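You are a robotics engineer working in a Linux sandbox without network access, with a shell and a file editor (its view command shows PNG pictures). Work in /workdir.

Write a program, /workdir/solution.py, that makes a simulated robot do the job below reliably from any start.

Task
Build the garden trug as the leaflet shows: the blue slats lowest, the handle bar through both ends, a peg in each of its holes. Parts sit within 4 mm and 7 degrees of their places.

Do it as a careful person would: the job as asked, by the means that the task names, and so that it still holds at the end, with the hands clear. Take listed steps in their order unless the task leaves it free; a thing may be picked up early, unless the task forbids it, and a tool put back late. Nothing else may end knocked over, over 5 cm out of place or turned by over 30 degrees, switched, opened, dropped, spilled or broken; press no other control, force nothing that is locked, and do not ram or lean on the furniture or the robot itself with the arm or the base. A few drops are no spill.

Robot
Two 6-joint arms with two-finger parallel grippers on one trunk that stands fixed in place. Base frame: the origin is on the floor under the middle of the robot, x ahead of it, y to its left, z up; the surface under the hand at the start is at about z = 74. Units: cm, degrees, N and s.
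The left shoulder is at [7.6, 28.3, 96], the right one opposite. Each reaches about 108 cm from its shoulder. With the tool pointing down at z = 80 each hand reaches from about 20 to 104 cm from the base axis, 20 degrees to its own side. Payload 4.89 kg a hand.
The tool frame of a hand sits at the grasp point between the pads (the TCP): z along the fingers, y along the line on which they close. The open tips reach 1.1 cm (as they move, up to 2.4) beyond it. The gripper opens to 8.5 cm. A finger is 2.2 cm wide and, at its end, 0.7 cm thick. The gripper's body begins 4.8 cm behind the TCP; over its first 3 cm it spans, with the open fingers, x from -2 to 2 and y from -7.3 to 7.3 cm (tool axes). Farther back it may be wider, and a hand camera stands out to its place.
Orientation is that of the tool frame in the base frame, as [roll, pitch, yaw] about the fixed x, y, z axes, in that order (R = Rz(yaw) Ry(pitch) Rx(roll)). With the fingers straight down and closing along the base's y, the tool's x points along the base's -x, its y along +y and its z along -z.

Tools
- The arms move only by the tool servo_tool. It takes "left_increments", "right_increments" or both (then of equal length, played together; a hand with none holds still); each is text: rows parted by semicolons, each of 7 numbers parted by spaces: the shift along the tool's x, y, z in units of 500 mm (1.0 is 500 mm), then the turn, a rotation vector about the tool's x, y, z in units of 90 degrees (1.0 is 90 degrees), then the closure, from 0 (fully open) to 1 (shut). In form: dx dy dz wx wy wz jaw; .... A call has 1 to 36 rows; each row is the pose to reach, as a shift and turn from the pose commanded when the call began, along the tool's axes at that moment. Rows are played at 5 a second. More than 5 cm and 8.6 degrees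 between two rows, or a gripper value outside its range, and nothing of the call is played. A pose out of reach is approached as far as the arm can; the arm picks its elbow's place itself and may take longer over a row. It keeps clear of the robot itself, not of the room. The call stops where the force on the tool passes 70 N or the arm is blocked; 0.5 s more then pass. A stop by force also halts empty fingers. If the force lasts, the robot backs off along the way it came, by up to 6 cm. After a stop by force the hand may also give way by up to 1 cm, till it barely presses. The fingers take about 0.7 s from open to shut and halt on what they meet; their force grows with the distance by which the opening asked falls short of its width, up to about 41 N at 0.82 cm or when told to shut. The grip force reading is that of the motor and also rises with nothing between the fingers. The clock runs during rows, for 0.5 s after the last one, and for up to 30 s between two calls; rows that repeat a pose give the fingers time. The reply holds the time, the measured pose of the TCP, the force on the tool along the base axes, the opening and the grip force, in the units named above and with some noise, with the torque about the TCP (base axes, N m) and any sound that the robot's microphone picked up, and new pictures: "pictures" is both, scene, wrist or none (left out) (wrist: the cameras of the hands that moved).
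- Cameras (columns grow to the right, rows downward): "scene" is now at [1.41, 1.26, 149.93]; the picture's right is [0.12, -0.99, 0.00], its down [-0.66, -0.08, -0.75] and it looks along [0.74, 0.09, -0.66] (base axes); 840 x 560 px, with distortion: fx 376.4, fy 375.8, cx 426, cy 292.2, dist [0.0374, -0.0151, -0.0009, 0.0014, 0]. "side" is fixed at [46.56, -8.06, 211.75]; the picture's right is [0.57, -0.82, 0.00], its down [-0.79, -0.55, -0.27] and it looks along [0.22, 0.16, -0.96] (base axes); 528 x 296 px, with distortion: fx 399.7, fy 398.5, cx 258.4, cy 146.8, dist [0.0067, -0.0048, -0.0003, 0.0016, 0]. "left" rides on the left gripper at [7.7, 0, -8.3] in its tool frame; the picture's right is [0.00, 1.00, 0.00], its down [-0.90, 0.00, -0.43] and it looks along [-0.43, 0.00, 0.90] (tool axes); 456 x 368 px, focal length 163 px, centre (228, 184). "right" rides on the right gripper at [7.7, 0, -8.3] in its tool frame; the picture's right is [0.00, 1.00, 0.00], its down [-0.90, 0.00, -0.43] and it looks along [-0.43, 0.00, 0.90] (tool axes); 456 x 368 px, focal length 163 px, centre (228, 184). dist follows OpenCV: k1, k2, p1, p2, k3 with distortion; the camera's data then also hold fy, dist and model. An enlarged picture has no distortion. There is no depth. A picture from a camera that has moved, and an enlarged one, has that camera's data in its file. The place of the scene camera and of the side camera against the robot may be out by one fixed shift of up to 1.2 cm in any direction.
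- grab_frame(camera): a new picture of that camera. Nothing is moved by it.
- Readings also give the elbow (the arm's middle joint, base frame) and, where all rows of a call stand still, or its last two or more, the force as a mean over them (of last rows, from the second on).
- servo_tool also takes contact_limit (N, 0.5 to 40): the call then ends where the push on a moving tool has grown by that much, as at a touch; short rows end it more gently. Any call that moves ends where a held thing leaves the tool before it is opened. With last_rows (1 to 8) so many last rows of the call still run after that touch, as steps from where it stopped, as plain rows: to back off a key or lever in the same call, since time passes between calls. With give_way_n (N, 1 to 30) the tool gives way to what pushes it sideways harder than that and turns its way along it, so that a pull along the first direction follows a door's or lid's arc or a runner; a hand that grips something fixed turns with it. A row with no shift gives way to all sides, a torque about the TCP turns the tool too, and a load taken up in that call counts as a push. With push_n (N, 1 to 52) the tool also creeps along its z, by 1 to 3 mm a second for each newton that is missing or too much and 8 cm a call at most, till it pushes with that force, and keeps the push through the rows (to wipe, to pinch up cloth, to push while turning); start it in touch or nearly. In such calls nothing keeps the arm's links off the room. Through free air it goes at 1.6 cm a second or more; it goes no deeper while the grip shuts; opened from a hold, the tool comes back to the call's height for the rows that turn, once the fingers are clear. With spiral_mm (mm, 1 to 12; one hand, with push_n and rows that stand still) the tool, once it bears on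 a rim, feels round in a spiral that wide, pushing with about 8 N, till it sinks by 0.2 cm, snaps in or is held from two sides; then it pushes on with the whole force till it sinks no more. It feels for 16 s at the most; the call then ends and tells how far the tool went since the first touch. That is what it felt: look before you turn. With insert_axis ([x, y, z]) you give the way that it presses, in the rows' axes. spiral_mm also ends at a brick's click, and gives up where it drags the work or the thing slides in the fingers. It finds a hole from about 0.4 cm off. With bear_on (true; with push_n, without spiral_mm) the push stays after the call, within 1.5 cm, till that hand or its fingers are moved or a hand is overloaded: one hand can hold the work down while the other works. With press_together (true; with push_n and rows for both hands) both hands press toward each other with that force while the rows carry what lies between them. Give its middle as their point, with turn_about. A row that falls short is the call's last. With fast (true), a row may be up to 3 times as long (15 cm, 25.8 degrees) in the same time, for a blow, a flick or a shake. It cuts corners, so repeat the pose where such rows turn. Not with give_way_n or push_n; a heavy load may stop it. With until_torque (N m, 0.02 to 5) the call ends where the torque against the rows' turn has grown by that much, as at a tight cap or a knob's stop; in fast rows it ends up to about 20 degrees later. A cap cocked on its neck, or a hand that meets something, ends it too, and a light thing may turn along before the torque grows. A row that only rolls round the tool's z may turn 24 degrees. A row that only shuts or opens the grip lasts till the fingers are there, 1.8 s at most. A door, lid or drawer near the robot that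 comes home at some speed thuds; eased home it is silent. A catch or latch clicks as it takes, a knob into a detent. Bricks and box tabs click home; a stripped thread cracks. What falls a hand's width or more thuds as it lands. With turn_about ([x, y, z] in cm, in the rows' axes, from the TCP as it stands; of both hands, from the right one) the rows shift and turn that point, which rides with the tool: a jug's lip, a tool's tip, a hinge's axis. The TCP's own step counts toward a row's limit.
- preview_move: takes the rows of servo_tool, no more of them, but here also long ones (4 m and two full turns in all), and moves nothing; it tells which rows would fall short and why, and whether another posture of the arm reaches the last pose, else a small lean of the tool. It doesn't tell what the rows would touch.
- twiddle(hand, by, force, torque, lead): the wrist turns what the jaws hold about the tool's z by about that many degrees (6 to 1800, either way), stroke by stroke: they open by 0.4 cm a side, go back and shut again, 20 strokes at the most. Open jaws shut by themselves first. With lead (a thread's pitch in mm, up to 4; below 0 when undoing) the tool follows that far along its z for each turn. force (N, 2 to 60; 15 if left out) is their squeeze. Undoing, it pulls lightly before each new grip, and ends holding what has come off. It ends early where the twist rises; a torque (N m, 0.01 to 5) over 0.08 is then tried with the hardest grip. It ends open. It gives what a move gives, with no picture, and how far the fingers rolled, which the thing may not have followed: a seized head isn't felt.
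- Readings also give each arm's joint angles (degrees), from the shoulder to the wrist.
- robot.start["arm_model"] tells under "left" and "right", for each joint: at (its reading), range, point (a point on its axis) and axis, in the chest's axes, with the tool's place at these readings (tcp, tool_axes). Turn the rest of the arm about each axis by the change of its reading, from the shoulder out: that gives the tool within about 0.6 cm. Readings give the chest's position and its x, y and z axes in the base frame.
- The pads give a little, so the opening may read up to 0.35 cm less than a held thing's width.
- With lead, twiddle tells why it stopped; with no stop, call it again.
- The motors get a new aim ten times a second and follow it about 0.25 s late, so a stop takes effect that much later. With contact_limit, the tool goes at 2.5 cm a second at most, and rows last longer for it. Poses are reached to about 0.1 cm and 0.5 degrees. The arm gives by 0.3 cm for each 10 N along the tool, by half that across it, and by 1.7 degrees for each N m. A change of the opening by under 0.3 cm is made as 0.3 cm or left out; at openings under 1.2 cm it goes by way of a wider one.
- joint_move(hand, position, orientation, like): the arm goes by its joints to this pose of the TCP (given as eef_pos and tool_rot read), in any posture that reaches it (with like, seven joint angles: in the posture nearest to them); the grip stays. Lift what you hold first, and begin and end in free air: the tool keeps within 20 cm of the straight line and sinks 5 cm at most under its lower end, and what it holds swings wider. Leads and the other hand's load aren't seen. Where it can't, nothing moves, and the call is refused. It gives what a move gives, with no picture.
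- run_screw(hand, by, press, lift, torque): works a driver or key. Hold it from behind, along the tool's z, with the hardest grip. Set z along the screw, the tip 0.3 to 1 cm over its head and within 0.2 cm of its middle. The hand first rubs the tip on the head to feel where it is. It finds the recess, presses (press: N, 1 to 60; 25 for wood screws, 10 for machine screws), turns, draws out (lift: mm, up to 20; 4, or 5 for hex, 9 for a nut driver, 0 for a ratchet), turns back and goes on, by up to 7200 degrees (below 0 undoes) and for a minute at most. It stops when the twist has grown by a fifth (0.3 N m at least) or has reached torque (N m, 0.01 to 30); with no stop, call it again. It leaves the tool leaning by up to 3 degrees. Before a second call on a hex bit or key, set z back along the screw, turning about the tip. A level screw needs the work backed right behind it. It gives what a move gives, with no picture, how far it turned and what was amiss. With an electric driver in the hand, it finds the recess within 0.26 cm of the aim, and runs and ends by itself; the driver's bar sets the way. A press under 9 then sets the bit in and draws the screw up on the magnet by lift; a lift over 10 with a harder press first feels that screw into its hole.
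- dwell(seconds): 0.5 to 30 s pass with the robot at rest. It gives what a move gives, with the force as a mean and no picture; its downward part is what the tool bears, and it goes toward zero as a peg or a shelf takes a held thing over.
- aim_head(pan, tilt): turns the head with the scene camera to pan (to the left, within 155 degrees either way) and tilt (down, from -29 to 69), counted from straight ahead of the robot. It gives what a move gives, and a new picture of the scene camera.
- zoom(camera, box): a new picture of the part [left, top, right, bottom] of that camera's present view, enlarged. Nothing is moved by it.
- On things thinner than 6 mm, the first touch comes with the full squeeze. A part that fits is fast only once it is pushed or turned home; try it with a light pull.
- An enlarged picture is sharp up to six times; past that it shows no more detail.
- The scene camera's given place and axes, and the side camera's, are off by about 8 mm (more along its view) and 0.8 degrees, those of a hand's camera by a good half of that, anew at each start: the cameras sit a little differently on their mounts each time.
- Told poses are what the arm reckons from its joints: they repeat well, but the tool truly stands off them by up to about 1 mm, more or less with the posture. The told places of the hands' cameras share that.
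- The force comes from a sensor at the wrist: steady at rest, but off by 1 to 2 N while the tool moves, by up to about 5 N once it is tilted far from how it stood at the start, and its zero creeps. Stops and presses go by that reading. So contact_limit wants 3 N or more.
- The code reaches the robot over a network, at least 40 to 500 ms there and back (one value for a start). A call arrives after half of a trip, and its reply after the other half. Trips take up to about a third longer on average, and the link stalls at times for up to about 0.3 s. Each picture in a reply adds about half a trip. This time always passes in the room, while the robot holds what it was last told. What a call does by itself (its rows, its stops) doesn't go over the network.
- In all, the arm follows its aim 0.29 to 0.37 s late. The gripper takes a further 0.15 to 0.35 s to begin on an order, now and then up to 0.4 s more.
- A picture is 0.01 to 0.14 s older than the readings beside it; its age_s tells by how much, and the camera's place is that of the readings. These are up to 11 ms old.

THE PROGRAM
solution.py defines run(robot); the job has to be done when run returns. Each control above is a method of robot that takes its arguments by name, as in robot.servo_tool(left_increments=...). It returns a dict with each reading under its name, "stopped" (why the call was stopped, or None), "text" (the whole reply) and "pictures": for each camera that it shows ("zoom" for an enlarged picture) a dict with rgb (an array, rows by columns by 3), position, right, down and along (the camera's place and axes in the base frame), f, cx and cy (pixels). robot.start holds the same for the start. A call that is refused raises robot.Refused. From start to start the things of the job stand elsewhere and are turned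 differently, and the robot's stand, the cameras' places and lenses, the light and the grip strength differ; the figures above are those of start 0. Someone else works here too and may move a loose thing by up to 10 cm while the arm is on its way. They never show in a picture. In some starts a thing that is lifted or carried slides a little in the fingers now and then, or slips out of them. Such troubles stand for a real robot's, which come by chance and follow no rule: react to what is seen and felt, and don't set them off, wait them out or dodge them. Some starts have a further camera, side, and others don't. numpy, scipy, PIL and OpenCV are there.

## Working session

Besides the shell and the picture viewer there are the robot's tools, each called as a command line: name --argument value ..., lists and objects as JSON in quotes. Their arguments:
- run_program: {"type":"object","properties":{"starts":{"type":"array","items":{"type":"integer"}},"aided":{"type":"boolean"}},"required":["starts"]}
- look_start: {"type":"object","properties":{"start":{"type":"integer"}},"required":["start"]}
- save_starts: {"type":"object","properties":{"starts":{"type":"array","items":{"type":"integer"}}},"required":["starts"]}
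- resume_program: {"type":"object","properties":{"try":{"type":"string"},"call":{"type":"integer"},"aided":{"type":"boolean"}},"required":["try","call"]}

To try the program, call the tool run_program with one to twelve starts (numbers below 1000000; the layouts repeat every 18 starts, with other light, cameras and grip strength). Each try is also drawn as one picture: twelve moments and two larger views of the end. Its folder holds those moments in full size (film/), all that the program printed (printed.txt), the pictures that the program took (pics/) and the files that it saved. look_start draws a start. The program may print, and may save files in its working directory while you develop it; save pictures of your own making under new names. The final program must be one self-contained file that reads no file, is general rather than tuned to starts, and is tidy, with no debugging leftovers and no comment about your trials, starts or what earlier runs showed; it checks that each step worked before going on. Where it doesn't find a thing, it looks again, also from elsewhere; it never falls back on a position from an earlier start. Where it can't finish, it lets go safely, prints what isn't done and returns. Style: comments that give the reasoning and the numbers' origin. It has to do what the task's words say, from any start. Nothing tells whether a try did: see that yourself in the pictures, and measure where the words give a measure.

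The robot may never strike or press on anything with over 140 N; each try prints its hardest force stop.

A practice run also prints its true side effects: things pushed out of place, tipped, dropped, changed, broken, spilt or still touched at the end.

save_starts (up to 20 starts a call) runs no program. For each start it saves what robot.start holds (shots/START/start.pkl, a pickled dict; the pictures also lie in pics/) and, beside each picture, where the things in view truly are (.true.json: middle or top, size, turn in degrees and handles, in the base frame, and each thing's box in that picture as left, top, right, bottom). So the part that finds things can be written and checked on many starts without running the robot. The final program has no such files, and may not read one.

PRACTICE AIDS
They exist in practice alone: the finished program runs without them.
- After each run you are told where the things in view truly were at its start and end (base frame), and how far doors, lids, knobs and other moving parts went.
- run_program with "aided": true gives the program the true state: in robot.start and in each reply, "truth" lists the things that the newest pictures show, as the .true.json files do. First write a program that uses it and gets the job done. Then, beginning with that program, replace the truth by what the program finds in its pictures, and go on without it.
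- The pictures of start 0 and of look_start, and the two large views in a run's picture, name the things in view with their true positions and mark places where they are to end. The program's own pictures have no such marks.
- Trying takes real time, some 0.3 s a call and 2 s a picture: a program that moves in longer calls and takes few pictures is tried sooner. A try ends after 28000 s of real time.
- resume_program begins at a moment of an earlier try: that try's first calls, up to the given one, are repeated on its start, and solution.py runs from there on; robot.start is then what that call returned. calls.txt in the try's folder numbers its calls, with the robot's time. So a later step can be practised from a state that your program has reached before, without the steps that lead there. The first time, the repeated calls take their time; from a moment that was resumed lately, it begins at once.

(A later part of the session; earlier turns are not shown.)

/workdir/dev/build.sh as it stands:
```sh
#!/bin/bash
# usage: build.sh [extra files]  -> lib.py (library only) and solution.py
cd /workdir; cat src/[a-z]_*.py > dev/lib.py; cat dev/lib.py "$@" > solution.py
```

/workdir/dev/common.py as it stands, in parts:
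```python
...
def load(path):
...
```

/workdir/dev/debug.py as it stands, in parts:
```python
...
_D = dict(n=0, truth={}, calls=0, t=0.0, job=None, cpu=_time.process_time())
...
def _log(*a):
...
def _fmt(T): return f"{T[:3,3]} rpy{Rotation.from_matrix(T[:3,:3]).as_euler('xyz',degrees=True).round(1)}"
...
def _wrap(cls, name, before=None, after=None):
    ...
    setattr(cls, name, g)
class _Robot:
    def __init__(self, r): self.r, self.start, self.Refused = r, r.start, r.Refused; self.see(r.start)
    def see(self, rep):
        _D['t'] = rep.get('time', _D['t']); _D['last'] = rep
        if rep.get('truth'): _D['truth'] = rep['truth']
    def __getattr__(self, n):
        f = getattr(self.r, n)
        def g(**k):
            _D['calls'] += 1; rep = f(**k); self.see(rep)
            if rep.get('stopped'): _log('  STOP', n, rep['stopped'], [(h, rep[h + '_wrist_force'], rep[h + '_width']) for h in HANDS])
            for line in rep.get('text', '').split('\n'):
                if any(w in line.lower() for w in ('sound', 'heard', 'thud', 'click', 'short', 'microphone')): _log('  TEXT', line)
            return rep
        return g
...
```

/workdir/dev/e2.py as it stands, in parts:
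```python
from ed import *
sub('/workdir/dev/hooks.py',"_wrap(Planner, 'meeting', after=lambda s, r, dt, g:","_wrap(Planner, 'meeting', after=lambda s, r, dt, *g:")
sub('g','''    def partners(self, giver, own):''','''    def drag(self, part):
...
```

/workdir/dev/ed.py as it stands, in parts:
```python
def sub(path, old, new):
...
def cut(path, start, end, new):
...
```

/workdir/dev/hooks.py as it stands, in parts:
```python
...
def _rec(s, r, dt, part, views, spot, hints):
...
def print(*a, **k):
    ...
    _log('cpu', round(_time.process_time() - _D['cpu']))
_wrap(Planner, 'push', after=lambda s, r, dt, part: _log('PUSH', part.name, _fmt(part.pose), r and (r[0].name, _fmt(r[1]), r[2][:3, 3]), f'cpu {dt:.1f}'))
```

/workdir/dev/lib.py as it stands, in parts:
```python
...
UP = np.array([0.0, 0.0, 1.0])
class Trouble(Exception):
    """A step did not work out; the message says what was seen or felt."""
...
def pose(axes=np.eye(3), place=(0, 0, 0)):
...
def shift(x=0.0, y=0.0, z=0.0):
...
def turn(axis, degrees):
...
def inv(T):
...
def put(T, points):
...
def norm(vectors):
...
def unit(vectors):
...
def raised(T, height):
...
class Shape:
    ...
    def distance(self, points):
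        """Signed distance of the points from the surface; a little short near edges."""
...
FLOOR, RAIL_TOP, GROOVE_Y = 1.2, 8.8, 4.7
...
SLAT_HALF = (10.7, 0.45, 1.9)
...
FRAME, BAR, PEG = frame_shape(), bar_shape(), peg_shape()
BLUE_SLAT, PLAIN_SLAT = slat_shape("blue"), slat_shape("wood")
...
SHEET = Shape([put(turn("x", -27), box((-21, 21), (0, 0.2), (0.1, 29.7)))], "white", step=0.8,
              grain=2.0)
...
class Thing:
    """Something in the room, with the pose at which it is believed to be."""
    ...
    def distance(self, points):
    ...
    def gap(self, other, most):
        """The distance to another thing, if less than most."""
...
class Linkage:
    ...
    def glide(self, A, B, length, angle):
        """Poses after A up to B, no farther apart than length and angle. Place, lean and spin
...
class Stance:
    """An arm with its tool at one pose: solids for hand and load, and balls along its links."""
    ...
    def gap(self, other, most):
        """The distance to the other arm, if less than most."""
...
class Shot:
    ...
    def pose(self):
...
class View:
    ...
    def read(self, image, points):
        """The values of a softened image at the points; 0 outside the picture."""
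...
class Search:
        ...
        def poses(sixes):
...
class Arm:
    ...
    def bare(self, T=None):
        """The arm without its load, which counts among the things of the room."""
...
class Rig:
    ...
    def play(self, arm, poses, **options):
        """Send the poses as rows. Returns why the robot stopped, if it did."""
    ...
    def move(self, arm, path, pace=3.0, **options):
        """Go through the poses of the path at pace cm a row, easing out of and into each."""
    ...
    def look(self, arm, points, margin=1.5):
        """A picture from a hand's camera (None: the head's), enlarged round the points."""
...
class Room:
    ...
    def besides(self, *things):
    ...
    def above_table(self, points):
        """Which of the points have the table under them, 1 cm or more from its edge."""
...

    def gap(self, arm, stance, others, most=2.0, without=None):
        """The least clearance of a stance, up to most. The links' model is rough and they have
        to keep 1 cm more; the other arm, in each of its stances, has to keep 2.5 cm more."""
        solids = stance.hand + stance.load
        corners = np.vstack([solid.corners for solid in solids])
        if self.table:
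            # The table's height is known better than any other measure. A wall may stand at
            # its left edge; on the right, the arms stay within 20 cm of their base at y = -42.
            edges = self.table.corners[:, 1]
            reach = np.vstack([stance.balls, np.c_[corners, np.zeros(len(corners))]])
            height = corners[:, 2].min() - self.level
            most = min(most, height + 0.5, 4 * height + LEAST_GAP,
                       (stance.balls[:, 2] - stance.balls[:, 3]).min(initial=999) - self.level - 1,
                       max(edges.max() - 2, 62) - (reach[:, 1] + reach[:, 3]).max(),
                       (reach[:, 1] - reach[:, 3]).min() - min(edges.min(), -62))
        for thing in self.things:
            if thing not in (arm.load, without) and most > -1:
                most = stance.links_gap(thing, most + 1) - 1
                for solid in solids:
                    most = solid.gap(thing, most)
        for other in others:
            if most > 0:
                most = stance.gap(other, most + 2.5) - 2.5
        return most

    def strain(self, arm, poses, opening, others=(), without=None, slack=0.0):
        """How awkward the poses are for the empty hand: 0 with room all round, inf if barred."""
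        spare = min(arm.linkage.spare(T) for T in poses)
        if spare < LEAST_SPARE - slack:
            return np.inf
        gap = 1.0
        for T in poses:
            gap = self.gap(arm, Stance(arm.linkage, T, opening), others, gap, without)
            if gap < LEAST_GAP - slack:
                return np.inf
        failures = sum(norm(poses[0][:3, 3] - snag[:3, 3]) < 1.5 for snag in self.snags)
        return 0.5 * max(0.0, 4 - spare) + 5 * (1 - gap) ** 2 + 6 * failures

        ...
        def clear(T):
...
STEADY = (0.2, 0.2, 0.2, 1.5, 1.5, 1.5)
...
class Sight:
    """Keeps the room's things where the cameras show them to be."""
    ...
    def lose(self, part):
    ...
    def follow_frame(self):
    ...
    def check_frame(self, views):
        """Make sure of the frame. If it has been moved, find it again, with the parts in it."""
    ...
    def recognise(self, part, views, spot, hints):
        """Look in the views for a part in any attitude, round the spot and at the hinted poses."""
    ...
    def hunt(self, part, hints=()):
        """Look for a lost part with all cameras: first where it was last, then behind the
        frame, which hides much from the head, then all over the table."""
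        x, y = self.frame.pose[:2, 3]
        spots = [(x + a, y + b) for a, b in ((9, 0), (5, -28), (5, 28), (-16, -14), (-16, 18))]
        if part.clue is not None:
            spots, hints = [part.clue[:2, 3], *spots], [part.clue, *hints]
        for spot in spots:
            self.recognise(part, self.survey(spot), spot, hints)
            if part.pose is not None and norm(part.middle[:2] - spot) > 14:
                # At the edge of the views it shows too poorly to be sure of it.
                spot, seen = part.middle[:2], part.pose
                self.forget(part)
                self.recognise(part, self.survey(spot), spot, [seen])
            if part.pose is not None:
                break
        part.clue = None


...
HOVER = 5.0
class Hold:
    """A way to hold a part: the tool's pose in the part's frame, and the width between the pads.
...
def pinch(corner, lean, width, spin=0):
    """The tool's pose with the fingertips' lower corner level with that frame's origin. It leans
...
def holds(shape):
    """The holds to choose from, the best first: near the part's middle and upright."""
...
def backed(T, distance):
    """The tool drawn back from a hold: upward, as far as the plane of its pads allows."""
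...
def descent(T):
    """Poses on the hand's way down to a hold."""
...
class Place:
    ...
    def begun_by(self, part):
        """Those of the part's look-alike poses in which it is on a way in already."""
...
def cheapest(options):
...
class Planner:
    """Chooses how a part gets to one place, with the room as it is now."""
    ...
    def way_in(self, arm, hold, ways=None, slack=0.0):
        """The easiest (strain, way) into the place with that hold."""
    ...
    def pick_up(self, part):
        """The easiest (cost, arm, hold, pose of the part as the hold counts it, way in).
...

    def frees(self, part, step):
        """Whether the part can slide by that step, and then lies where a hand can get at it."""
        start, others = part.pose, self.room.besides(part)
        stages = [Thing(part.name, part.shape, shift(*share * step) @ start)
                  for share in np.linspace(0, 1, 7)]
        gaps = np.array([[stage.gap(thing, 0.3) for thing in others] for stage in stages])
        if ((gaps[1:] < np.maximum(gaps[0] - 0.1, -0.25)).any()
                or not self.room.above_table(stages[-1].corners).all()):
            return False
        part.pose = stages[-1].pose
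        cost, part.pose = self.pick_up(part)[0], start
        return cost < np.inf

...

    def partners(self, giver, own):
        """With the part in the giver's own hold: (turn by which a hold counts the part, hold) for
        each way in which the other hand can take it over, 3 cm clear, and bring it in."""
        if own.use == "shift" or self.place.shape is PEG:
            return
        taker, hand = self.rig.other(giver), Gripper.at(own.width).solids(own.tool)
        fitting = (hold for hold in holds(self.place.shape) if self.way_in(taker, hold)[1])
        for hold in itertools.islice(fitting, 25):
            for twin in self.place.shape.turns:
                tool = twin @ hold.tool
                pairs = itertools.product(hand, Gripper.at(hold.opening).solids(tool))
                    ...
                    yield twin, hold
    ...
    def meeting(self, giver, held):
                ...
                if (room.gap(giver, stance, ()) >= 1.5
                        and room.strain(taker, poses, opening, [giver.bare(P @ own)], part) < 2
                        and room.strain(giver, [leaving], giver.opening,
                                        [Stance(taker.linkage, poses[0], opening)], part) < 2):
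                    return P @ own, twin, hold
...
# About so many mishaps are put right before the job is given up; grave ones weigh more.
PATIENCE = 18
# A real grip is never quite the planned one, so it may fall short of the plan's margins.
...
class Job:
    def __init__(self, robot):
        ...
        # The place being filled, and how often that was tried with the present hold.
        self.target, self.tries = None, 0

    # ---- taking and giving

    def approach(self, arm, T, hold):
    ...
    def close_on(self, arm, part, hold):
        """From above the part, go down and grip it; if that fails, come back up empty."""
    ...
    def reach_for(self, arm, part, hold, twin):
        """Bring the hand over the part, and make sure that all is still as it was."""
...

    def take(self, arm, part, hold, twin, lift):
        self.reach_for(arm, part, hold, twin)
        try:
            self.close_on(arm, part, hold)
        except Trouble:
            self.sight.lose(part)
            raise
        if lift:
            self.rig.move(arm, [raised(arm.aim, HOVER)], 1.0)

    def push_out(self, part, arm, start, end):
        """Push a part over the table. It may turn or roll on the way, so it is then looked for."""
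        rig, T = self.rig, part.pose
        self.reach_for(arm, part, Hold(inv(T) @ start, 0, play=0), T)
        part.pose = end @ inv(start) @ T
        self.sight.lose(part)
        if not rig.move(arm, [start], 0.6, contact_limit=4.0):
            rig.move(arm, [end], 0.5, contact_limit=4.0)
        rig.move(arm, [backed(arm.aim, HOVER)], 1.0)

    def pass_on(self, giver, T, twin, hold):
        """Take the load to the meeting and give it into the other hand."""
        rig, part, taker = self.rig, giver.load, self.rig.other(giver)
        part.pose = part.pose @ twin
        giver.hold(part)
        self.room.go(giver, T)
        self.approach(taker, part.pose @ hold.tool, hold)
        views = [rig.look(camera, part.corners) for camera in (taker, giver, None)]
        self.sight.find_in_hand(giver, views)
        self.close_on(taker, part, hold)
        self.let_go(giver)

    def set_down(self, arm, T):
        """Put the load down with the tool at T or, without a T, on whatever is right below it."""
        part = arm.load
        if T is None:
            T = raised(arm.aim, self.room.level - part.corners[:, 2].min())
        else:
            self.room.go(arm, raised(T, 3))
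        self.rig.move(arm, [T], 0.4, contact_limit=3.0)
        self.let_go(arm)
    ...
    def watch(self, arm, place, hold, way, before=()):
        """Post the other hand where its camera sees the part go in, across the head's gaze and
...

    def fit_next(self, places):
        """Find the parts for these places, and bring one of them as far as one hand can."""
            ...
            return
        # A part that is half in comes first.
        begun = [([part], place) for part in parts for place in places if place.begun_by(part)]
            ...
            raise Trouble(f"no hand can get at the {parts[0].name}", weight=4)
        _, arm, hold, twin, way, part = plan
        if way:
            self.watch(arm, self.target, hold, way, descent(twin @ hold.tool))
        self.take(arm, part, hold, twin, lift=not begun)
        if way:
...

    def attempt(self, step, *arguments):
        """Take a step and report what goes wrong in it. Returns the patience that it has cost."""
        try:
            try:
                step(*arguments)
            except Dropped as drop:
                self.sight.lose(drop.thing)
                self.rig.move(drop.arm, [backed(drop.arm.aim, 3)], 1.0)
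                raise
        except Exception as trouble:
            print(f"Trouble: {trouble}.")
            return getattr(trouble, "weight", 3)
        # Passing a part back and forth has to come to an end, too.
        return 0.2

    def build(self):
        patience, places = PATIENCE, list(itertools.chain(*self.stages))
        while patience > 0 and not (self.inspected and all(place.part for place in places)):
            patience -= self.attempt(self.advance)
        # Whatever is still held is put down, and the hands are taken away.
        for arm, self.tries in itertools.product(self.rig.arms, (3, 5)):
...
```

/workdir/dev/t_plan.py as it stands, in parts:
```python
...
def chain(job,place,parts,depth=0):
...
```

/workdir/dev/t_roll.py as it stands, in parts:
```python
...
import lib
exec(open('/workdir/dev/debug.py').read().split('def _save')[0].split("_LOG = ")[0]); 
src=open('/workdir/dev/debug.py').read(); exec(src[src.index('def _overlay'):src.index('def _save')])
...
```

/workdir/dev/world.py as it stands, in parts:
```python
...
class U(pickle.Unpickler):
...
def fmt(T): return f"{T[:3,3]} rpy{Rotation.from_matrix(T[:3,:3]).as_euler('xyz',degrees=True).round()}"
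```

```bash
cd /workdir; cp -r src tmp/src_v1; grep -n "without" src/*.py; cd dev; cat > e24.py <<'EOF'
from ed import *
# --- room: several things may be left out
sub('e','def gap(self, arm, stance, others, most=2.0, without=None):','def gap(self, arm, stance, others, most=2.0, without=()):')
sub('e','if thing not in (arm.load, without) and most > -1:','if thing not in (arm.load, *without) and most > -1:')
sub('e','def strain(self, arm, poses, opening, others=(), without=None, slack=0.0):','def strain(self, arm, poses, opening, others=(), without=(), slack=0.0):')
sub('g','[giver.bare(P @ own)], part) < 2','[giver.bare(P @ own)], [part]) < 2')
sub('g','[Stance(taker.linkage, poses[0], opening)], part) < 2','[Stance(taker.linkage, poses[0], opening)], [part]) < 2')
cut('g','    def frees(self, part, step):','    def partners(','''    def in_reach(self):
        return any(self.way_in(arm, hold)[1]
                   for hold in holds(self.place.shape) for arm in self.rig.arms)

    def slides(self, thing, riders):
        """(crowding, step) for the steps by which a thing can slide over what it lies on without
        meeting another. Things within 3 cm, the room that a finger needs, crowd it."""
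        others = self.room.besides(thing, *riders)
        least = np.clip([thing.gap(other, 3) - 0.1 for other in others], -0.25, 0.2)
        axis = unit(thing.pose[:3, thing.shape.lengthwise] * (1, 1, 0) + 1e-6)
        for angle in range(0, 360, 15):
            for length in (0.5, 1, 1.5, 2.5, 4, 6, 8, 10, 12):
                step = length * put(turn("z", angle), axis)
                there = Thing(thing.name, thing.shape, shift(*step) @ thing.pose)
                gaps = np.array([there.gap(other, 3) for other in others])
                if (gaps < least).any() or not self.room.above_table(there.corners).all():
                    break
                yield np.sum((3 - gaps) ** 2), step

    def stroke(self, thing, step, riders=()):
        """(arm, poses of the shut fingers before and after they slide the thing by that step)."""
        room, centre = self.room, put(thing.pose, thing.shape.pieces[0].mean(0))
        lengths = np.arange(0, 20, 0.1)[:, None]
        if thing.shape is PEG:
            # A peg would roll under the fingertips, so they push it. They come down 1.9 cm behind
            # its head, to 2 mm above the table, and touch it after about 1 cm.
            line, step = centre - lengths * unit(step), step + unit(step)
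            points = [(*line[thing.distance(line) > 1.9][0, :2], room.level + 0.2)]
        else:
            # Flat things are drawn along by the pads' friction. The tips start 6 mm above them.
            lines = [centre + along * thing.pose[:3, 0] + lengths * UP for along in (0, -7, 7)]
            points = [line[thing.distance(line) > 0.6][0] for line in lines]
        for point, lean, arm, yaw in itertools.product(points, (0, -20, 20, -40, 40), self.rig.arms,
                                                       range(0, 360, 15)):
            T = pinch(shift(*point) @ turn("z", yaw) @ shift(-np.sign(lean)), lean, 0)
            path = [shift(*share * step) @ T for share in np.linspace(0, 1, 7)]
            if (room.strain(arm, descent(T), 0) < 3 and room.strain(
                    arm, [*path, backed(path[-1], HOVER)], 0, (), (thing, *riders)) < 3):
                return arm, T, path[-1]
        return None

    def freeing(self, part):
        """A stroke that slides a part from a tight spot to where a hand can get at it, or None."""
        start = part.pose
        for _, step in sorted(self.slides(part, ()), key=lambda s: s[0] + norm(s[1]) / 6):
            if stroke := self.stroke(part, step):
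                part.pose = shift(*step) @ start
                cost, part.pose = self.pick_up(part)[0], start
                if cost < np.inf:
                    return stroke
        return None

    def fetching(self, frame, riders):
        """A stroke that brings the frame, with the parts in it, nearer to the robot, or None."""
        slides = sorted(self.slides(frame, riders), key=lambda s: s[0] + s[1][0] + norm(s[1]) / 2)
        strokes = (self.stroke(frame, step, riders) for _, step in slides if step[0] < -2)
        return next(filter(None, strokes), None)

''')
cut('h','    def take(self, arm, part, hold, twin, lift):','    def pass_on(','''    def take(self, arm, part, hold, twin, lift):
        self.reach_for(arm, part, hold, twin)
        try:
            self.close_on(arm, part, hold)
        except Trouble:
            self.misses += 1
            self.sight.lose(part)
            raise
        self.misses = 0
        # Out of the trug, a slat has to come up all the way between the walls.
        for _ in range(4 if lift else 0):
            self.rig.move(arm, [raised(arm.aim, HOVER)], 1.0)
            if part.gap(self.frame, 0.5) >= 0.5:
                break

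    def slide(self, thing, arm, start, end):
        """Come down with the shut fingers, stroke the thing along, and come up again."""
        rig = self.rig
        self.patience -= 2
        if not rig.move(arm, [start], 0.6, contact_limit=4.0):
            if thing.shape is PEG:
                rig.move(arm, [end], 0.5, contact_limit=4.0)
            else:
                # The pads have to press harder than the thing weighs; the first rows are for that.
                rig.play(arm, [start] * 10 + arm.linkage.glide(start, end, 0.5, 5),
                         push_n=15.0 if thing is self.frame else 5.0)
            thing.pose = end @ inv(start) @ thing.pose
        rig.move(arm, [backed(arm.aim, HOVER)], 1.0)

    def free(self, part, arm, start, end):
        """Slide a part into the open. It may turn or roll on the way, so it is then looked for."""
        self.reach_for(arm, part, Hold(inv(part.pose) @ start, 0, play=0), part.pose)
        self.slide(part, arm, start, end)
        self.sight.lose(part)
        self.misses = 0

    def fetch_frame(self, planner):
        """Draw the frame nearer, by its floor."""
        rig, sight, frame = self.rig, self.sight, self.frame
        stroke = planner.fetching(frame, [part for part in sight.parts if part.seat is not None])
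        if not stroke:
            raise Trouble("the frame stands out of reach", weight=6)
        arm, start, end = stroke
        self.approach(arm, start, Hold(None, 0, play=0))
        self.slide(frame, arm, start, end)
        sight.follow_frame()
        sight.check_frame([rig.look(camera, frame.corners, 4.0) for camera in (arm, None)])

''')
sub('h','''        self.target, self.tries = None, 0
''','''        self.target, self.tries = None, 0
        # How many grips in a row have failed.
        self.misses, self.patience = 0, PATIENCE
''')
cut('h','        # A part that is half in comes first.','        _, arm, hold, twin, way, part = plan','''        # A part that is half in comes first, then one that has fallen into the trug.
        begun = [([part], place) for part in parts for place in places if place.begun_by(part)]
        fallen = [part for part in parts if self.in_the_way(part)]
        parts, self.target = begun[0] if begun else (fallen or parts, places[0])
        planner = Planner(self.room, self.target)
        if not (begun or fallen or planner.in_reach()):
            self.fetch_frame(planner)
            return
        plan = cheapest([(*planner.pick_up(part), part) for part in parts])
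        # If grips keep failing, the spot is tighter than it looks.
        if (plan[0] == np.inf or self.misses > 1) and (stroke := planner.freeing(plan[-1] or parts[0])):
            self.free(plan[-1] or parts[0], *stroke)
            return
        if plan[0] == np.inf:
            sight.lose(parts[0])
            raise Trouble(f"no hand can get at the {parts[0].name}", weight=4)
''')
sub('h','''    def fit_next(self, places):''','''    def in_the_way(self, part):
        points = put(inv(self.frame.pose) @ part.pose, part.shape.probes)
        return (abs(points[:, :2]) < FRAME.half[:2]).all(1).any()

    def fit_next(self, places):''')
sub('h','''        patience, places = PATIENCE, list(itertools.chain(*self.stages))
        while patience > 0 and not (self.inspected and all(place.part for place in places)):
            patience -= self.attempt(self.advance)
''','''        places = list(itertools.chain(*self.stages))
        while self.patience > 0 and not (self.inspected and all(place.part for place in places)):
            self.attempt(self.advance)
''')
cut('h','    def attempt(self, step, *arguments):','    def build(self):','''    def attempt(self, step, *arguments):
        """Take a step and report what goes wrong in it."""
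        # Each step costs a little patience: passing a part back and forth has to end, too.
        self.patience -= 0.2
        try:
            try:
                step(*arguments)
            except Dropped as drop:
                self.sight.lose(drop.thing)
                self.rig.move(drop.arm, [backed(drop.arm.aim, 3)], 1.0)
                raise
        except Exception as trouble:
            print(f"Trouble: {trouble}.")
            self.patience -= getattr(trouble, "weight", 3)

''')
sub('h','PATIENCE = 18','PATIENCE = 24')
sub('f','''            spots, hints = [part.clue[:2, 3], *spots], [part.clue, *hints]
''','''            spots, hints = [part.clue[:2, 3], *spots], [part.clue, *hints]
        if part.shape is PLAIN_SLAT:
            # Flat on the trug's floor, it does not stand out by its colour.
            flat = shift(z=FLOOR + SLAT_HALF[1]) @ turn("x", 90)
            hints = [*hints, *(self.frame.pose @ shift(y=y) @ flat for y in (-1.2, -0.4, 0.4, 1.2))]
''')
sub('/workdir/dev/hooks.py',"""_wrap(Planner, 'push', after=lambda s, r, dt, part: _log('PUSH', part.name, _fmt(part.pose), r and (r[0].name, _fmt(r[1]), r[2][:3, 3]), f'cpu {dt:.1f}'))""",
"""for _n in ('freeing', 'fetching'): _wrap(Planner, _n, after=lambda s, r, dt, part, *a: _log('PUSH', part.name, _fmt(part.pose), r and (r[0].name, _fmt(r[1]), r[2][:3, 3]), f'cpu {dt:.1f}'))
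_wrap(Sight, 'scan', after=lambda s, r, dt: s.leaflet.pose is not None and _log('leaflet', _fmt(s.leaflet.pose), put(s.leaflet.pose, SHEET.middle)))
_wrap(Rig, 'play', after=lambda s, r, dt, arm, poses, **k: 'push_n' in k and _log('pressed', _fmt(arm.pose), arm.force, repr(_D['last']['text'][:700])))""") if open('hooks.py').read().count("'push'") else None
EOF
python3 e24.py; grep -n "'push'" debug.py hooks.py; cat hooks.py | tail -5; ls ../runs/021_start14/*.pkl ../runs/021_start16/*.pkl; cat t_y.py
```

```text
src/c_vision.py:405:    """The thing's pose as an unknown; without a handle, about its middle along the base axes."""
src/d_arms.py:52:        """The arm without its load, which counts among the things of the room."""
src/d_arms.py:122:        """The view that a hand's camera (None: the head's) would have, without taking it."""
src/e_room.py:35:    def gap(self, arm, stance, others, most=2.0, without=None):
src/e_room.py:51:            if thing not in (arm.load, without) and most > -1:
src/e_room.py:60:    def strain(self, arm, poses, opening, others=(), without=None, slack=0.0):
src/e_room.py:67:            gap = self.gap(arm, Stance(arm.linkage, T, opening), others, gap, without)
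src/h_job.py:108:        """Put the load down with the tool at T or, without a T, on whatever is right below it."""
    except Exception: print(_tb.format_exc()[-700:])
    _log('cpu', round(_time.process_time() - _D['cpu']))
for _n in ('freeing', 'fetching'): _wrap(Planner, _n, after=lambda s, r, dt, part, *a: _log('PUSH', part.name, _fmt(part.pose), r and (r[0].name, _fmt(r[1]), r[2][:3, 3]), f'cpu {dt:.1f}'))
_wrap(Sight, 'scan', after=lambda s, r, dt: s.leaflet.pose is not None and _log('leaflet', _fmt(s.leaflet.pose), put(s.leaflet.pose, SHEET.middle)))
_wrap(Rig, 'play', after=lambda s, r, dt, arm, poses, **k: 'push_n' in k and _log('pressed', _fmt(arm.pose), arm.force, repr(_D['last']['text'][:700])))
../runs/021_start14/d0064_rec.pkl
../runs/021_start14/d0075_pick.pkl
../runs/021_start14/d0075_rec.pkl
../runs/021_start14/d0106_pick.pkl
../runs/021_start14/d0137_rec.pkl
../runs/021_start14/d0167_rec.pkl
../runs/021_start14/d0212_rec.pkl
../runs/021_start14/d0288_rec.pkl
../runs/021_start14/d0299_rec.pkl
../runs/021_start14/d0310_rec.pkl
../runs/021_start14/d0321_rec.pkl
../runs/021_start14/d0332_rec.pkl
../runs/021_start14/d0344_rec.pkl
../runs/021_start14/d0401_rec.pkl
../runs/021_start14/d0412_rec.pkl
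../runs/021_start14/d0423_rec.pkl
../runs/021_start14/d0434_rec.pkl
../runs/021_start14/d0445_rec.pkl
../runs/021_start14/d0457_rec.pkl
../runs/021_start14/d0471_rec.pkl
../runs/021_start14/d0482_rec.pkl
../runs/021_start14/d0493_rec.pkl
../runs/021_start14/d0504_rec.pkl
../runs/021_start14/d0516_rec.pkl
../runs/021_start16/d0069_route.pkl
../runs/021_start16/d0129_rec.pkl
../runs/021_start16/d0159_pick.pkl
../runs/021_start16/d0159_rec.pkl
../runs/021_start16/d0161_route.pkl
../runs/021_start16/d0190_pick.pkl
../runs/021_start16/d0190_rec.pkl
../runs/021_start16/d0234_rec.pkl
../runs/021_start16/d0246_rec.pkl
../runs/021_start16/d0258_rec.pkl
../runs/021_start16/d0270_rec.pkl
../runs/021_start16/d0282_rec.pkl
../runs/021_start16/d0294_pick.pkl
../runs/021_start16/d0294_rec.pkl
../runs/021_start16/d0326_rec.pkl
../runs/021_start16/d0338_rec.pkl
../runs/021_start16/d0349_rec.pkl
../runs/021_start16/d0361_rec.pkl
../runs/021_start16/d0373_rec.pkl
../runs/021_start16/d0385_rec.pkl
../runs/021_start16/d0448_rec.pkl
../runs/021_start16/d0459_rec.pkl
../runs/021_start16/d0470_rec.pkl
../runs/021_start16/d0481_rec.pkl
from world import *
import lib
bf=Sight.best_fit;L=[]
def g(s,thing,starts,views,doubt,*a,**k):
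    r=bf(s,thing,starts,views,doubt,*a,**k);L.append((r,doubt is STEADY));return r
Sight.best_fit=g
for run in sys.argv[1:]:
  for f in sorted(glob.glob(f'/workdir/runs/{run}*_rec.pkl' if '/' in run else f'/workdir/runs/{run}/d*_rec.pkl')):
    try: d=U(open(f,'rb')).load()
    except Exception as e: print(f,e);continue
    job,views,part=d['job'],d['views'],d['part']
    for t in job.room.things+[job.room.table]:
        if not hasattr(t.shape,'holes'): t.shape.holes=[]
    for v in views:
        for t in v.shot.solids: t.shape.__dict__.setdefault('holes',[])
    L.clear();t0=time.process_time();job.sight.recognise(part,views,d['spot'],d['hints'])
    n=int(f.split('/d')[-1][:4]);old=[l for l in open(f.rsplit('/',1)[0]+'/log.txt') if 'RECOGNISE' in l and int(l[1:].split()[0])==n]
    print(f[14:-8],part.name,part.pose is not None and fmt(part.pose),'free %.2f'%max([r for r,h in L if not h]+[0]),'hints',[round(float(r),2) for r,h in L if h],'%.0fs'%(time.process_time()-t0),'| was',' '.join(old[0].split(']',2)[2].split()).split(' o0')[0] if old else '',flush=True)
```

```bash
cd /workdir/dev; cat > e25.py <<'EOF'
from ed import *
cut('h','        plan = cheapest([(*planner.pick_up(part), part) for part in parts])','        if way:\n            self.watch(arm, self.target','''        cost, *plan, part = cheapest([(*planner.pick_up(part), part) for part in parts])
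        # If grips keep failing, the spot is tighter than it looks.
        if (cost == np.inf or self.misses > 1) and (stroke := planner.freeing(part)):
            self.free(part, *stroke)
            return
        if cost == np.inf:
            sight.lose(part)
            raise Trouble(f"no hand can get at the {part.name}", weight=4)
        arm, hold, twin, way = plan
''')
EOF
python3 e25.py; ./build.sh dev/debug.py dev/hooks.py; cat > t_flat.py <<'EOF'
from world import *
bf=Sight.best_fit;L=[]
def g(s,thing,starts,views,doubt,*a,**k):
    r=bf(s,thing,starts,views,doubt,*a,**k);L.append((r,doubt is STEADY,thing.pose));return r
Sight.best_fit=g
for run in sys.argv[1:]:
  for f in sorted(glob.glob(f'/workdir/runs/{run}*_rec.pkl' if '/' in run else f'/workdir/runs/{run}/d*_rec.pkl')):
    try: d=U(open(f,'rb')).load()
    except Exception as e: print(f,e);continue
    job,views,part=d['job'],d['views'],d['part']
    if part.shape is not PLAIN_SLAT: continue
    flat = shift(z=FLOOR + SLAT_HALF[1]) @ turn("x", 90)
    hints=[*d['hints'],*(job.frame.pose @ shift(y=y) @ flat for y in (-1.2, -0.4, 0.4, 1.2))]
    L.clear();t0=time.process_time();job.sight.recognise(part,views,d['spot'],hints)
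    print(f[14:-8],np.array(d['spot'])[:2]-job.frame.pose[:2,3],part.pose is not None and fmt(inv(job.frame.pose)@part.pose),'free %.2f'%max([r for r,h,_ in L if not h]+[0]),'hints',[(round(float(r),2),round(float((inv(job.frame.pose)@T)[1,3]),1)) for r,h,T in L if h][-4:],'%.0fs'%(time.process_time()-t0),flush=True)
EOF
timeout 280 python3 t_flat.py 021_start14 > ../tmp/f1.txt 2>&1 & timeout 280 python3 t_flat.py 021_start16 022_start22 022_start26 022_start32 > ../tmp/f2.txt 2>&1; wait; cat ../tmp/f1.txt ../tmp/f2.txt
```

```text
021_start14/d0288 [ 3.2 -0.6] [-0.2 -0.8  1.8] rpy[93. -0.  0.] free 0.00 hints [(0.66, -1.1), (0.89, -0.8), (0.33, 0.2), (0.46, 1.0)] 5s
021_start14/d0299 [9. 0.] False free 0.27 hints [(0.68, -1.1), (0.68, -0.8), (0.38, 0.3), (0.41, 1.3)] 4s
021_start14/d0310 [  5. -28.] [-0.1 -1.1  1.7] rpy[90.  1.  1.] free 0.00 hints [(1.0, -1.1), (0.98, -0.9), (0.53, 0.2), (0.72, 1.2)] 5s
021_start14/d0321 [ 5. 28.] [-0.2 -0.8  1.7] rpy[92. -1.  0.] free 0.40 hints [(0.77, -1.8), (0.96, -0.8), (0.57, 1.0), (0.61, 1.1)] 3s
021_start14/d0332 [-16. -14.] [-0.2 -1.2  1.8] rpy[90. -0.  0.] free 0.30 hints [(0.82, -1.2), (0.58, -0.6), (0.34, 0.6), (0.54, 1.0)] 8s
021_start14/d0344 [-16.  18.] False free 0.36 hints [(0.84, -1.8), (0.63, -0.7), (0.45, 0.2), (0.55, 1.4)] 11s
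021_start14/d0401 [9. 0.] [-0.  -0.9  1.5] rpy[87. -0.  0.] free 0.53 hints [(0.66, -1.1), (0.88, -0.9), (0.36, 0.3), (0.4, 1.3)] 7s
021_start14/d0412 [  5. -28.] [-0.  -1.2  1.7] rpy[90.  1.  1.] free 0.00 hints [(1.0, -1.2), (1.0, -1.0), (0.75, 0.5), (0.79, 1.0)] 8s
021_start14/d0423 [-4.7  1. ] False free 0.00 hints [(0.49, -0.9), (0.72, -0.7), (0.45, 0.2), (0.48, 1.0)] 5s
021_start14/d0434 [ 5. 28.] [-0.1 -0.9  1.6] rpy[92. -1.  0.] free 0.32 hints [(0.91, -1.8), (0.97, -0.8), (0.61, 0.8), (0.63, 1.0)] 3s
021_start14/d0445 [-16. -14.] False free 0.50 hints [(0.75, -1.6), (0.63, -0.8), (0.41, 0.6), (0.53, 1.2)] 8s
021_start14/d0457 [-16.  18.] False free 0.43 hints [(0.86, -1.8), (0.65, -0.7), (0.47, 0.4), (0.55, 1.2)] 9s
021_start14/d0471 [9. 0.] [-0.1 -0.9  1.6] rpy[86. -0. -0.] free 0.71 hints [(0.7, -1.1), (0.87, -0.9), (0.36, 0.3), (0.38, 1.2)] 6s
021_start14/d0482 [  5. -28.] [-0.1 -1.1  1.7] rpy[90.  1.  1.] free 0.00 hints [(1.0, -1.1), (1.0, -1.0), (0.74, 0.5), (0.89, 1.2)] 7s
021_start14/d0493 [ 5. 28.] [-0.2 -0.8  1.7] rpy[92. -1. -0.] free 0.38 hints [(0.75, -1.8), (0.97, -0.8), (0.57, 0.7), (0.59, 1.1)] 4s
021_start14/d0504 [-16. -14.] False free 0.37 hints [(0.75, -1.6), (0.7, -0.8), (0.48, 0.5), (0.62, 1.4)] 6s
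021_start14/d0516 [-16.  18.] False free 0.30 hints [(0.82, -1.8), (0.67, -0.7), (0.44, 0.3), (0.54, 1.3)] 4s
021_start16/d0129 [ 3.  23.8] [22.3 -8.6  3.7] rpy[179.  -0.   9.] free 0.94 hints [(0.44, -1.3), (0.34, -0.3), (0.32, 0.6), (0.41, 1.3)] 7s
021_start16/d0159 [ 3.3 18.6] [17.2 -8.8  2.1] rpy[85. -8. 20.] free 0.79 hints [(0.38, -1.5), (0.24, -0.4), (0.32, 0.4), (0.45, 1.3)] 12s
021_start16/d0190 [  0.9 -16.2] [-12.5  10.7   1.3] rpy[77.  3. -3.] free 0.83 hints [(0.73, -1.1), (0.56, -0.8), (0.37, 0.4), (0.61, 1.4)] 11s
021_start16/d0234 [-0.3  0. ] False free 0.60 hints [(0.48, -1.3), (0.49, -0.5), (0.49, 0.3), (0.49, 1.4)] 13s
021_start16/d0246 [9. 0.] False free 0.44 hints [(0.38, -1.3), (0.44, -0.5), (0.4, 0.3), (0.5, 1.3)] 10s
021_start16/d0258 [  5. -28.] False free 0.00 hints [(0.54, -1.3), (0.57, -0.4), (0.45, 0.4), (0.52, 1.3)] 9s
021_start16/d0270 [ 5. 28.] False free 0.00 hints [(0.61, -1.3), (0.52, -0.3), (0.48, 0.3), (0.54, 1.4)] 2s
021_start16/d0282 [-16. -14.] False free 0.74 hints [(0.71, -1.6), (0.53, -0.5), (0.4, 0.4), (0.5, 1.0)] 13s
021_start16/d0294 [-16.  18.] False free 0.74 hints [(0.72, -1.6), (0.46, -0.0), (0.45, 0.6), (0.45, 1.0)] 9s
021_start16/d0326 [-23.  -14.4] [-8.6 25.9  0.4] rpy[-90.  -0.  11.] free 0.85 hints [(0.58, -1.3), (0.56, -0.6), (0.61, 0.4), (0.49, 1.1)] 11s
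021_start16/d0338 [9. 0.] False free 0.43 hints [(0.37, -1.5), (0.45, -0.4), (0.39, 0.3), (0.45, 1.3)] 8s
021_start16/d0349 [  5. -28.] False free 0.00 hints [(0.48, -1.4), (0.56, -0.5), (0.59, 0.6), (0.67, 1.3)] 4s
021_start16/d0361 [ 5. 28.] False free 0.00 hints [(0.57, -1.2), (0.7, -0.6), (0.52, 0.5), (0.67, 1.3)] 2s
021_start16/d0373 [-16. -14.] False free 0.62 hints [(0.49, -1.5), (0.61, -0.6), (0.52, 0.2), (0.48, 1.1)] 7s
021_start16/d0385 [-16.  18.] False free 0.70 hints [(0.67, -1.6), (0.44, 0.0), (0.48, 0.6), (0.52, 1.2)] 9s
021_start16/d0448 [9. 0.] [-0.   0.7  1.6] rpy[91. -1. -1.] free 0.00 hints [(0.4, -1.3), (0.32, -0.3), (0.89, 0.6), (0.59, 0.9)] 1s
021_start16/d0459 [  5. -28.] False free 0.00 hints [(0.5, -1.2), (0.44, -0.5), (0.56, 0.5), (0.47, 1.0)] 4s
021_start16/d0470 [ 5. 28.] [0.1 4.8 6.7] rpy[ 0. -0. -1.] free 0.00 hints [(0.71, -1.4), (0.43, -0.3), (0.93, 0.7), (0.94, 0.9)] 3s
021_start16/d0481 [-4.7 -1.1] [0.2 0.8 1.8] rpy[92.  0. -2.] free 0.83 hints [(0.36, -1.6), (0.36, -0.0), (0.83, 0.8), (0.83, 0.8)] 12s
022_start22/d0300 [ 6.3 26.8] [27.1 -5.1  3.7] rpy[-0. -0. 82.] free 0.93 hints [(0.36, -1.4), (0.36, -0.9), (0.24, 0.6), (0.46, 1.7)] 10s
022_start26/d0193 [ 3.5 28.8] [28.7  4.9  2.5] rpy[178.   0.  17.] free 0.90 hints [(0.63, -1.7), (0.42, -0.8), (0.5, 0.3), (0.52, 1.3)] 11s
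022_start32/d0180 [-23.4   3.6] [-1.5 23.6  1.9] rpy[  0.   0. 180.] free 0.89 hints [(0.56, -1.6), (0.52, -0.8), (0.32, 0.3), (0.47, 0.8)] 12s
```

resume_program --try "024_start118" --call 47

```text
start 118: the program ran to its end; ended at 137 s after 0 calls; force stops 0; side effects: none; picture: runs/025_start118/film.png
truly, at the start (base frame, cm): trug frame middle [82.0, 9.3, 83.0], turned 96.0 degrees; side slat middle [79.6, 37.5, 76.5], turned -90.0 degrees; side slat middle [79.6, -17.5, 76.5], turned -90.0 degrees; side slat middle [84.4, 37.5, 76.5], turned -90.0 degrees; side slat middle [84.4, -17.5, 76.5], turned -90.0 degrees; handle bar middle [62.1, 5.8, 75.0], turned -61.0 degrees; locking peg middle [64.2, -15.2, 76.5], turned 6.0 degrees; locking peg middle [93.7, -17.1, 76.5], turned -36.0 degrees
truly, at the end (base frame, cm): trug frame middle [82.0, 9.3, 83.0], turned 96.0 degrees; side slat middle [92.5, 13.7, 74.4], turned -96.0 degrees; side slat middle [79.6, -17.5, 76.5], turned -90.0 degrees; side slat middle [84.4, 37.5, 76.5], turned -90.0 degrees; side slat middle [84.4, -17.5, 76.5], turned -90.0 degrees; handle bar middle [62.1, 5.8, 75.0], turned -61.0 degrees; locking peg middle [64.2, -15.2, 76.5], turned 6.0 degrees; locking peg middle [93.7, -17.1, 76.5], turned -36.0 degrees
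[  0] >>> Traceback (most recent call last):
  File "solution.py", line 2571, in run
    try: _run0(_Robot(robot))
         ~~~~~^^^^^^^^^^^^^^^
  File "solution.py", line 2453, in run
    Job(robot).build()
    ~~~^^^^^^^
  File "solution.py", line 2497, in g
    t0 = _time.process_time(); r = f(self, *a, **k)
                                   ~^^^^^^^^^^^^^^^
  File "solution.py", line 2083, in __init__
    self.rig = Rig(robot)
               ~~~^^^^^^^
  File "solution.py", line 1019, in __init__
    self.head, self.head_picture = Camera("scene"), robot.start["pictures"]["scene"]
                                                    ~~~~~~~~~~~~~~~~~~~~~~~^^^^^^^^^
KeyError: 'scene'

[  0] >>> Traceback (most recent call last):
  File "solution.py", line 2571, in run
    try: _run0(_Robot(robot))
         ~~~~~^^^^^^^^^^^^^^^
  File "solution.py", line 2453, in run
    Job(robot).build()
    ~~~^^^^^^^
  File "solution.py", line 2497, in g
    t0 = _time.process_time(); r = f(self, *a, **k)
                                   ~^^^^^^^^^^^^^^^
  File "solution.py", line 2083, in __init__
    self.rig = Rig(robot)
               ~~~^^^^^^^
  File "solution.py", line 1019, in __init__
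    self.head, self.head_picture = Camera("scene"), robot.start["pictures"]["scene"]
                                                    ~~~~~~~~~~~~~~~~~~~~~~~^^^^^^^^^
KeyError: 'scene'
```

resume_program --try "024_start117" --call 27

```text
start 117: the program ran to its end; ended at 95 s after 0 calls; force stops 0; side effects: none; picture: runs/026_start117/film.png
truly, at the start (base frame, cm): trug frame middle [91.1, 17.6, 83.0], turned -83.0 degrees; side slat middle [89.6, 47.5, 76.5], turned -90.0 degrees; side slat middle [89.6, -7.5, 76.5], turned -90.0 degrees; side slat middle [94.4, 47.5, 76.5], turned -90.0 degrees; side slat middle [94.4, -7.5, 76.5], turned -90.0 degrees; handle bar middle [70.4, 22.8, 75.0], turned 84.0 degrees; locking peg middle [78.6, 15.5, 76.5], turned -129.0 degrees; locking peg middle [83.3, -13.5, 76.5], turned -171.0 degrees
truly, at the end (base frame, cm): trug frame middle [98.3, 21.9, 83.0], turned -84.0 degrees; side slat middle [89.6, 47.5, 76.5], turned -90.0 degrees; side slat middle [89.6, -7.5, 76.5], turned -90.0 degrees; side slat middle [94.4, 47.5, 76.5], turned -90.0 degrees; side slat middle [94.4, -7.5, 76.5], turned -90.0 degrees; handle bar middle [70.4, 22.8, 75.0], turned 84.0 degrees; locking peg middle [78.6, 15.5, 76.5], turned -129.0 degrees; locking peg middle [83.3, -13.5, 76.5], turned -171.0 degrees
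[  0] >>> Traceback (most recent call last):
  File "solution.py", line 2571, in run
    try: _run0(_Robot(robot))
         ~~~~~^^^^^^^^^^^^^^^
  File "solution.py", line 2453, in run
    Job(robot).build()
    ~~~^^^^^^^
  File "solution.py", line 2497, in g
    t0 = _time.process_time(); r = f(self, *a, **k)
                                   ~^^^^^^^^^^^^^^^
  File "solution.py", line 2083, in __init__
    self.rig = Rig(robot)
               ~~~^^^^^^^
  File "solution.py", line 1019, in __init__
    self.head, self.head_picture = Camera("scene"), robot.start["pictures"]["scene"]
                                                    ~~~~~~~~~~~~~~~~~~~~~~~^^^^^^^^^
KeyError: 'scene'

[  0] >>> Traceback (most recent call last):
  File "solution.py", line 2571, in run
    try: _run0(_Robot(robot))
         ~~~~~^^^^^^^^^^^^^^^
  File "solution.py", line 2453, in run
    Job(robot).build()
    ~~~^^^^^^^
  File "solution.py", line 2497, in g
    t0 = _time.process_time(); r = f(self, *a, **k)
                                   ~^^^^^^^^^^^^^^^
  File "solution.py", line 2083, in __init__
    self.rig = Rig(robot)
               ~~~^^^^^^^
  File "solution.py", line 1019, in __init__
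    self.head, self.head_picture = Camera("scene"), robot.start["pictures"]["scene"]
                                                    ~~~~~~~~~~~~~~~~~~~~~~~^^^^^^^^^
KeyError: 'scene'
```

resume_program --try "024_start116" --call 56

```text
start 116: the program ran to its end; ended at 177 s after 0 calls; force stops 0; side effects: none; picture: runs/027_start116/film.png
truly, at the start (base frame, cm): trug frame middle [75.9, 13.6, 83.0], turned -107.0 degrees; side slat middle [74.6, 42.5, 76.5], turned -90.0 degrees; side slat middle [74.6, -12.5, 76.5], turned -90.0 degrees; side slat middle [79.4, 42.5, 76.5], turned -90.0 degrees; side slat middle [79.4, -12.5, 76.5], turned -90.0 degrees; handle bar middle [59.3, 34.9, 75.0], turned 79.0 degrees; locking peg middle [62.7, -2.8, 76.5], turned 147.0 degrees; locking peg middle [58.7, 12.3, 76.5], turned -87.0 degrees
truly, at the end (base frame, cm): trug frame middle [68.8, 13.3, 83.0], turned -101.0 degrees; side slat middle [76.0, 14.0, 75.5], turned 63.0 degrees; side slat middle [74.6, -12.5, 76.5], turned -90.0 degrees; side slat middle [79.4, 42.5, 76.5], turned -90.0 degrees; side slat middle [79.4, -12.5, 76.5], turned -90.0 degrees; handle bar middle [59.3, 34.9, 75.0], turned 79.0 degrees; locking peg middle [62.7, -2.8, 76.5], turned 147.0 degrees; locking peg middle [58.7, 12.3, 76.5], turned -87.0 degrees
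[  0] >>> Traceback (most recent call last):
  File "solution.py", line 2571, in run
    try: _run0(_Robot(robot))
         ~~~~~^^^^^^^^^^^^^^^
  File "solution.py", line 2453, in run
    Job(robot).build()
    ~~~^^^^^^^
  File "solution.py", line 2497, in g
    t0 = _time.process_time(); r = f(self, *a, **k)
                                   ~^^^^^^^^^^^^^^^
  File "solution.py", line 2083, in __init__
    self.rig = Rig(robot)
               ~~~^^^^^^^
  File "solution.py", line 1019, in __init__
    self.head, self.head_picture = Camera("scene"), robot.start["pictures"]["scene"]
                                                    ~~~~~~~~~~~~~~~~~~~~~~~^^^^^^^^^
KeyError: 'scene'

[  0] >>> Traceback (most recent call last):
  File "solution.py", line 2571, in run
    try: _run0(_Robot(robot))
         ~~~~~^^^^^^^^^^^^^^^
  File "solution.py", line 2453, in run
    Job(robot).build()
    ~~~^^^^^^^
  File "solution.py", line 2497, in g
    t0 = _time.process_time(); r = f(self, *a, **k)
                                   ~^^^^^^^^^^^^^^^
  File "solution.py", line 2083, in __init__
    self.rig = Rig(robot)
               ~~~^^^^^^^
  File "solution.py", line 1019, in __init__
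    self.head, self.head_picture = Camera("scene"), robot.start["pictures"]["scene"]
                                                    ~~~~~~~~~~~~~~~~~~~~~~~^^^^^^^^^
KeyError: 'scene'
```

```bash
cd /workdir/dev; python3 - <<'EOF'
from ed import *
sub('/workdir/dev/debug.py' if 'class _Robot' in open('debug.py').read() else '/workdir/dev/hooks.py',"""    def __init__(self, r): self.r, self.start, self.Refused = r, r.start, r.Refused; self.see(r.start)
""","""    def __init__(self, r):
        self.r, self.start, self.Refused = r, r.start, r.Refused; self.see(r.start)
        if 'scene' not in r.start.get('pictures', {}):
            self.start = {**r.start, 'pictures': {n: r.grab_frame(camera=n)['pictures'][n] for n in ('scene', 'left', 'right')}}
""")
EOF
./build.sh dev/debug.py dev/hooks.py
```

```text
(no output)
```

resume_program --try "024_start118" --call 47

```text
start 118: the program ran to its end; ended at 1434 s after 454 calls; force stops 0; side effects: none; picture: runs/028_start118/film.png
truly, at the start (base frame, cm): trug frame middle [82.0, 9.3, 83.0], turned 96.0 degrees; side slat middle [79.6, 37.5, 76.5], turned -90.0 degrees; side slat middle [79.6, -17.5, 76.5], turned -90.0 degrees; side slat middle [84.4, 37.5, 76.5], turned -90.0 degrees; side slat middle [84.4, -17.5, 76.5], turned -90.0 degrees; handle bar middle [62.1, 5.8, 75.0], turned -61.0 degrees; locking peg middle [64.2, -15.2, 76.5], turned 6.0 degrees; locking peg middle [93.7, -17.1, 76.5], turned -36.0 degrees
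truly, at the end (base frame, cm): trug frame middle [82.0, 9.3, 83.0], turned 96.0 degrees; side slat middle [92.8, 17.3, 74.4], turned -96.0 degrees; side slat middle [86.7, 9.7, 77.1], turned -84.0 degrees; side slat middle [84.4, 37.5, 76.5], turned -90.0 degrees; side slat middle [84.4, -17.5, 76.5], turned -90.0 degrees; handle bar middle [62.1, 5.8, 75.0], turned -61.0 degrees; locking peg middle [64.2, -15.2, 76.5], turned 6.0 degrees; locking peg middle [93.7, -17.1, 76.5], turned -36.0 degrees
[ 37] >>> Trouble: the blue slat is not where it was.
[108] >>> Trouble: the fingers met something on the way down to the blue slat.
[178] >>> Trouble: the fingers met something on the way down to the blue slat.
[202] >>> Trouble: the fingers met something on the way down to the blue slat.
[249] >>> Trouble: the fingers met something on the way down to the blue slat.
[273] >>> Trouble: the fingers met something on the way down to the blue slat.
[320] >>> Trouble: the fingers met something on the way down to the blue slat.
[356] >>> Trouble: the fingers met something on the way down to the blue slat.
[403] >>> Trouble: the fingers met something on the way down to the blue slat.
[427] >>> Trouble: the fingers met something on the way down to the blue slat.
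[451] >>> Not done: a blue slat in its groove.
[451] >>> Not done: a plain slat on a blue one.
[451] >>> Not done: a plain slat on a blue one.
[451] >>> Not done: the bar through both ends.
[451] >>> Not done: a peg in the bar.
[451] >>> Not done: a peg in the bar.
```

resume_program --try "024_start117" --call 27

```text
start 117: the program ran to its end; ended at 889 s after 320 calls; force stops 0; side effects: none; picture: runs/029_start117/film.png
truly, at the start (base frame, cm): trug frame middle [91.1, 17.6, 83.0], turned -83.0 degrees; side slat middle [89.6, 47.5, 76.5], turned -90.0 degrees; side slat middle [89.6, -7.5, 76.5], turned -90.0 degrees; side slat middle [94.4, 47.5, 76.5], turned -90.0 degrees; side slat middle [94.4, -7.5, 76.5], turned -90.0 degrees; handle bar middle [70.4, 22.8, 75.0], turned 84.0 degrees; locking peg middle [78.6, 15.5, 76.5], turned -129.0 degrees; locking peg middle [83.3, -13.5, 76.5], turned -171.0 degrees
truly, at the end (base frame, cm): trug frame middle [89.2, 20.8, 83.0], turned -85.0 degrees; side slat middle [93.8, 21.3, 77.1], turned -85.0 degrees; side slat middle [84.5, 20.4, 77.1], turned -85.0 degrees; side slat middle [93.8, 21.3, 80.9], turned 95.0 degrees; side slat middle [84.4, 20.4, 80.9], turned 95.0 degrees; handle bar middle [89.1, 20.8, 88.9], turned 95.0 degrees; locking peg middle [87.9, 33.7, 89.6], turned 167.0 degrees; locking peg middle [90.3, 7.8, 89.6], turned -124.0 degrees
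```

resume_program --try "024_start116" --call 56

```text
start 116: the program ran to its end; ended at 1148 s after 386 calls; force stops 0; side effects: none; picture: runs/030_start116/film.png
truly, at the start (base frame, cm): trug frame middle [75.9, 13.6, 83.0], turned -107.0 degrees; side slat middle [74.6, 42.5, 76.5], turned -90.0 degrees; side slat middle [74.6, -12.5, 76.5], turned -90.0 degrees; side slat middle [79.4, 42.5, 76.5], turned -90.0 degrees; side slat middle [79.4, -12.5, 76.5], turned -90.0 degrees; handle bar middle [59.3, 34.9, 75.0], turned 79.0 degrees; locking peg middle [62.7, -2.8, 76.5], turned 147.0 degrees; locking peg middle [58.7, 12.3, 76.5], turned -87.0 degrees
truly, at the end (base frame, cm): trug frame middle [68.8, 13.3, 83.0], turned -101.0 degrees; side slat middle [64.2, 14.2, 77.1], turned -101.0 degrees; side slat middle [73.4, 12.5, 77.1], turned 79.0 degrees; side slat middle [64.1, 14.2, 80.9], turned 79.0 degrees; side slat middle [73.4, 12.5, 80.9], turned -101.0 degrees; handle bar middle [68.8, 13.4, 88.9], turned 79.0 degrees; locking peg middle [66.3, 0.7, 89.6], turned -147.0 degrees; locking peg middle [71.2, 26.1, 89.6], turned 5.0 degrees
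[ 37] >>> Trouble: the blue slat is not where it was.
[ 62] >>> Trouble: the blue slat has turned in the left hand.
[ 64] >>> Trouble: the blue slat slipped out of the left hand.
```

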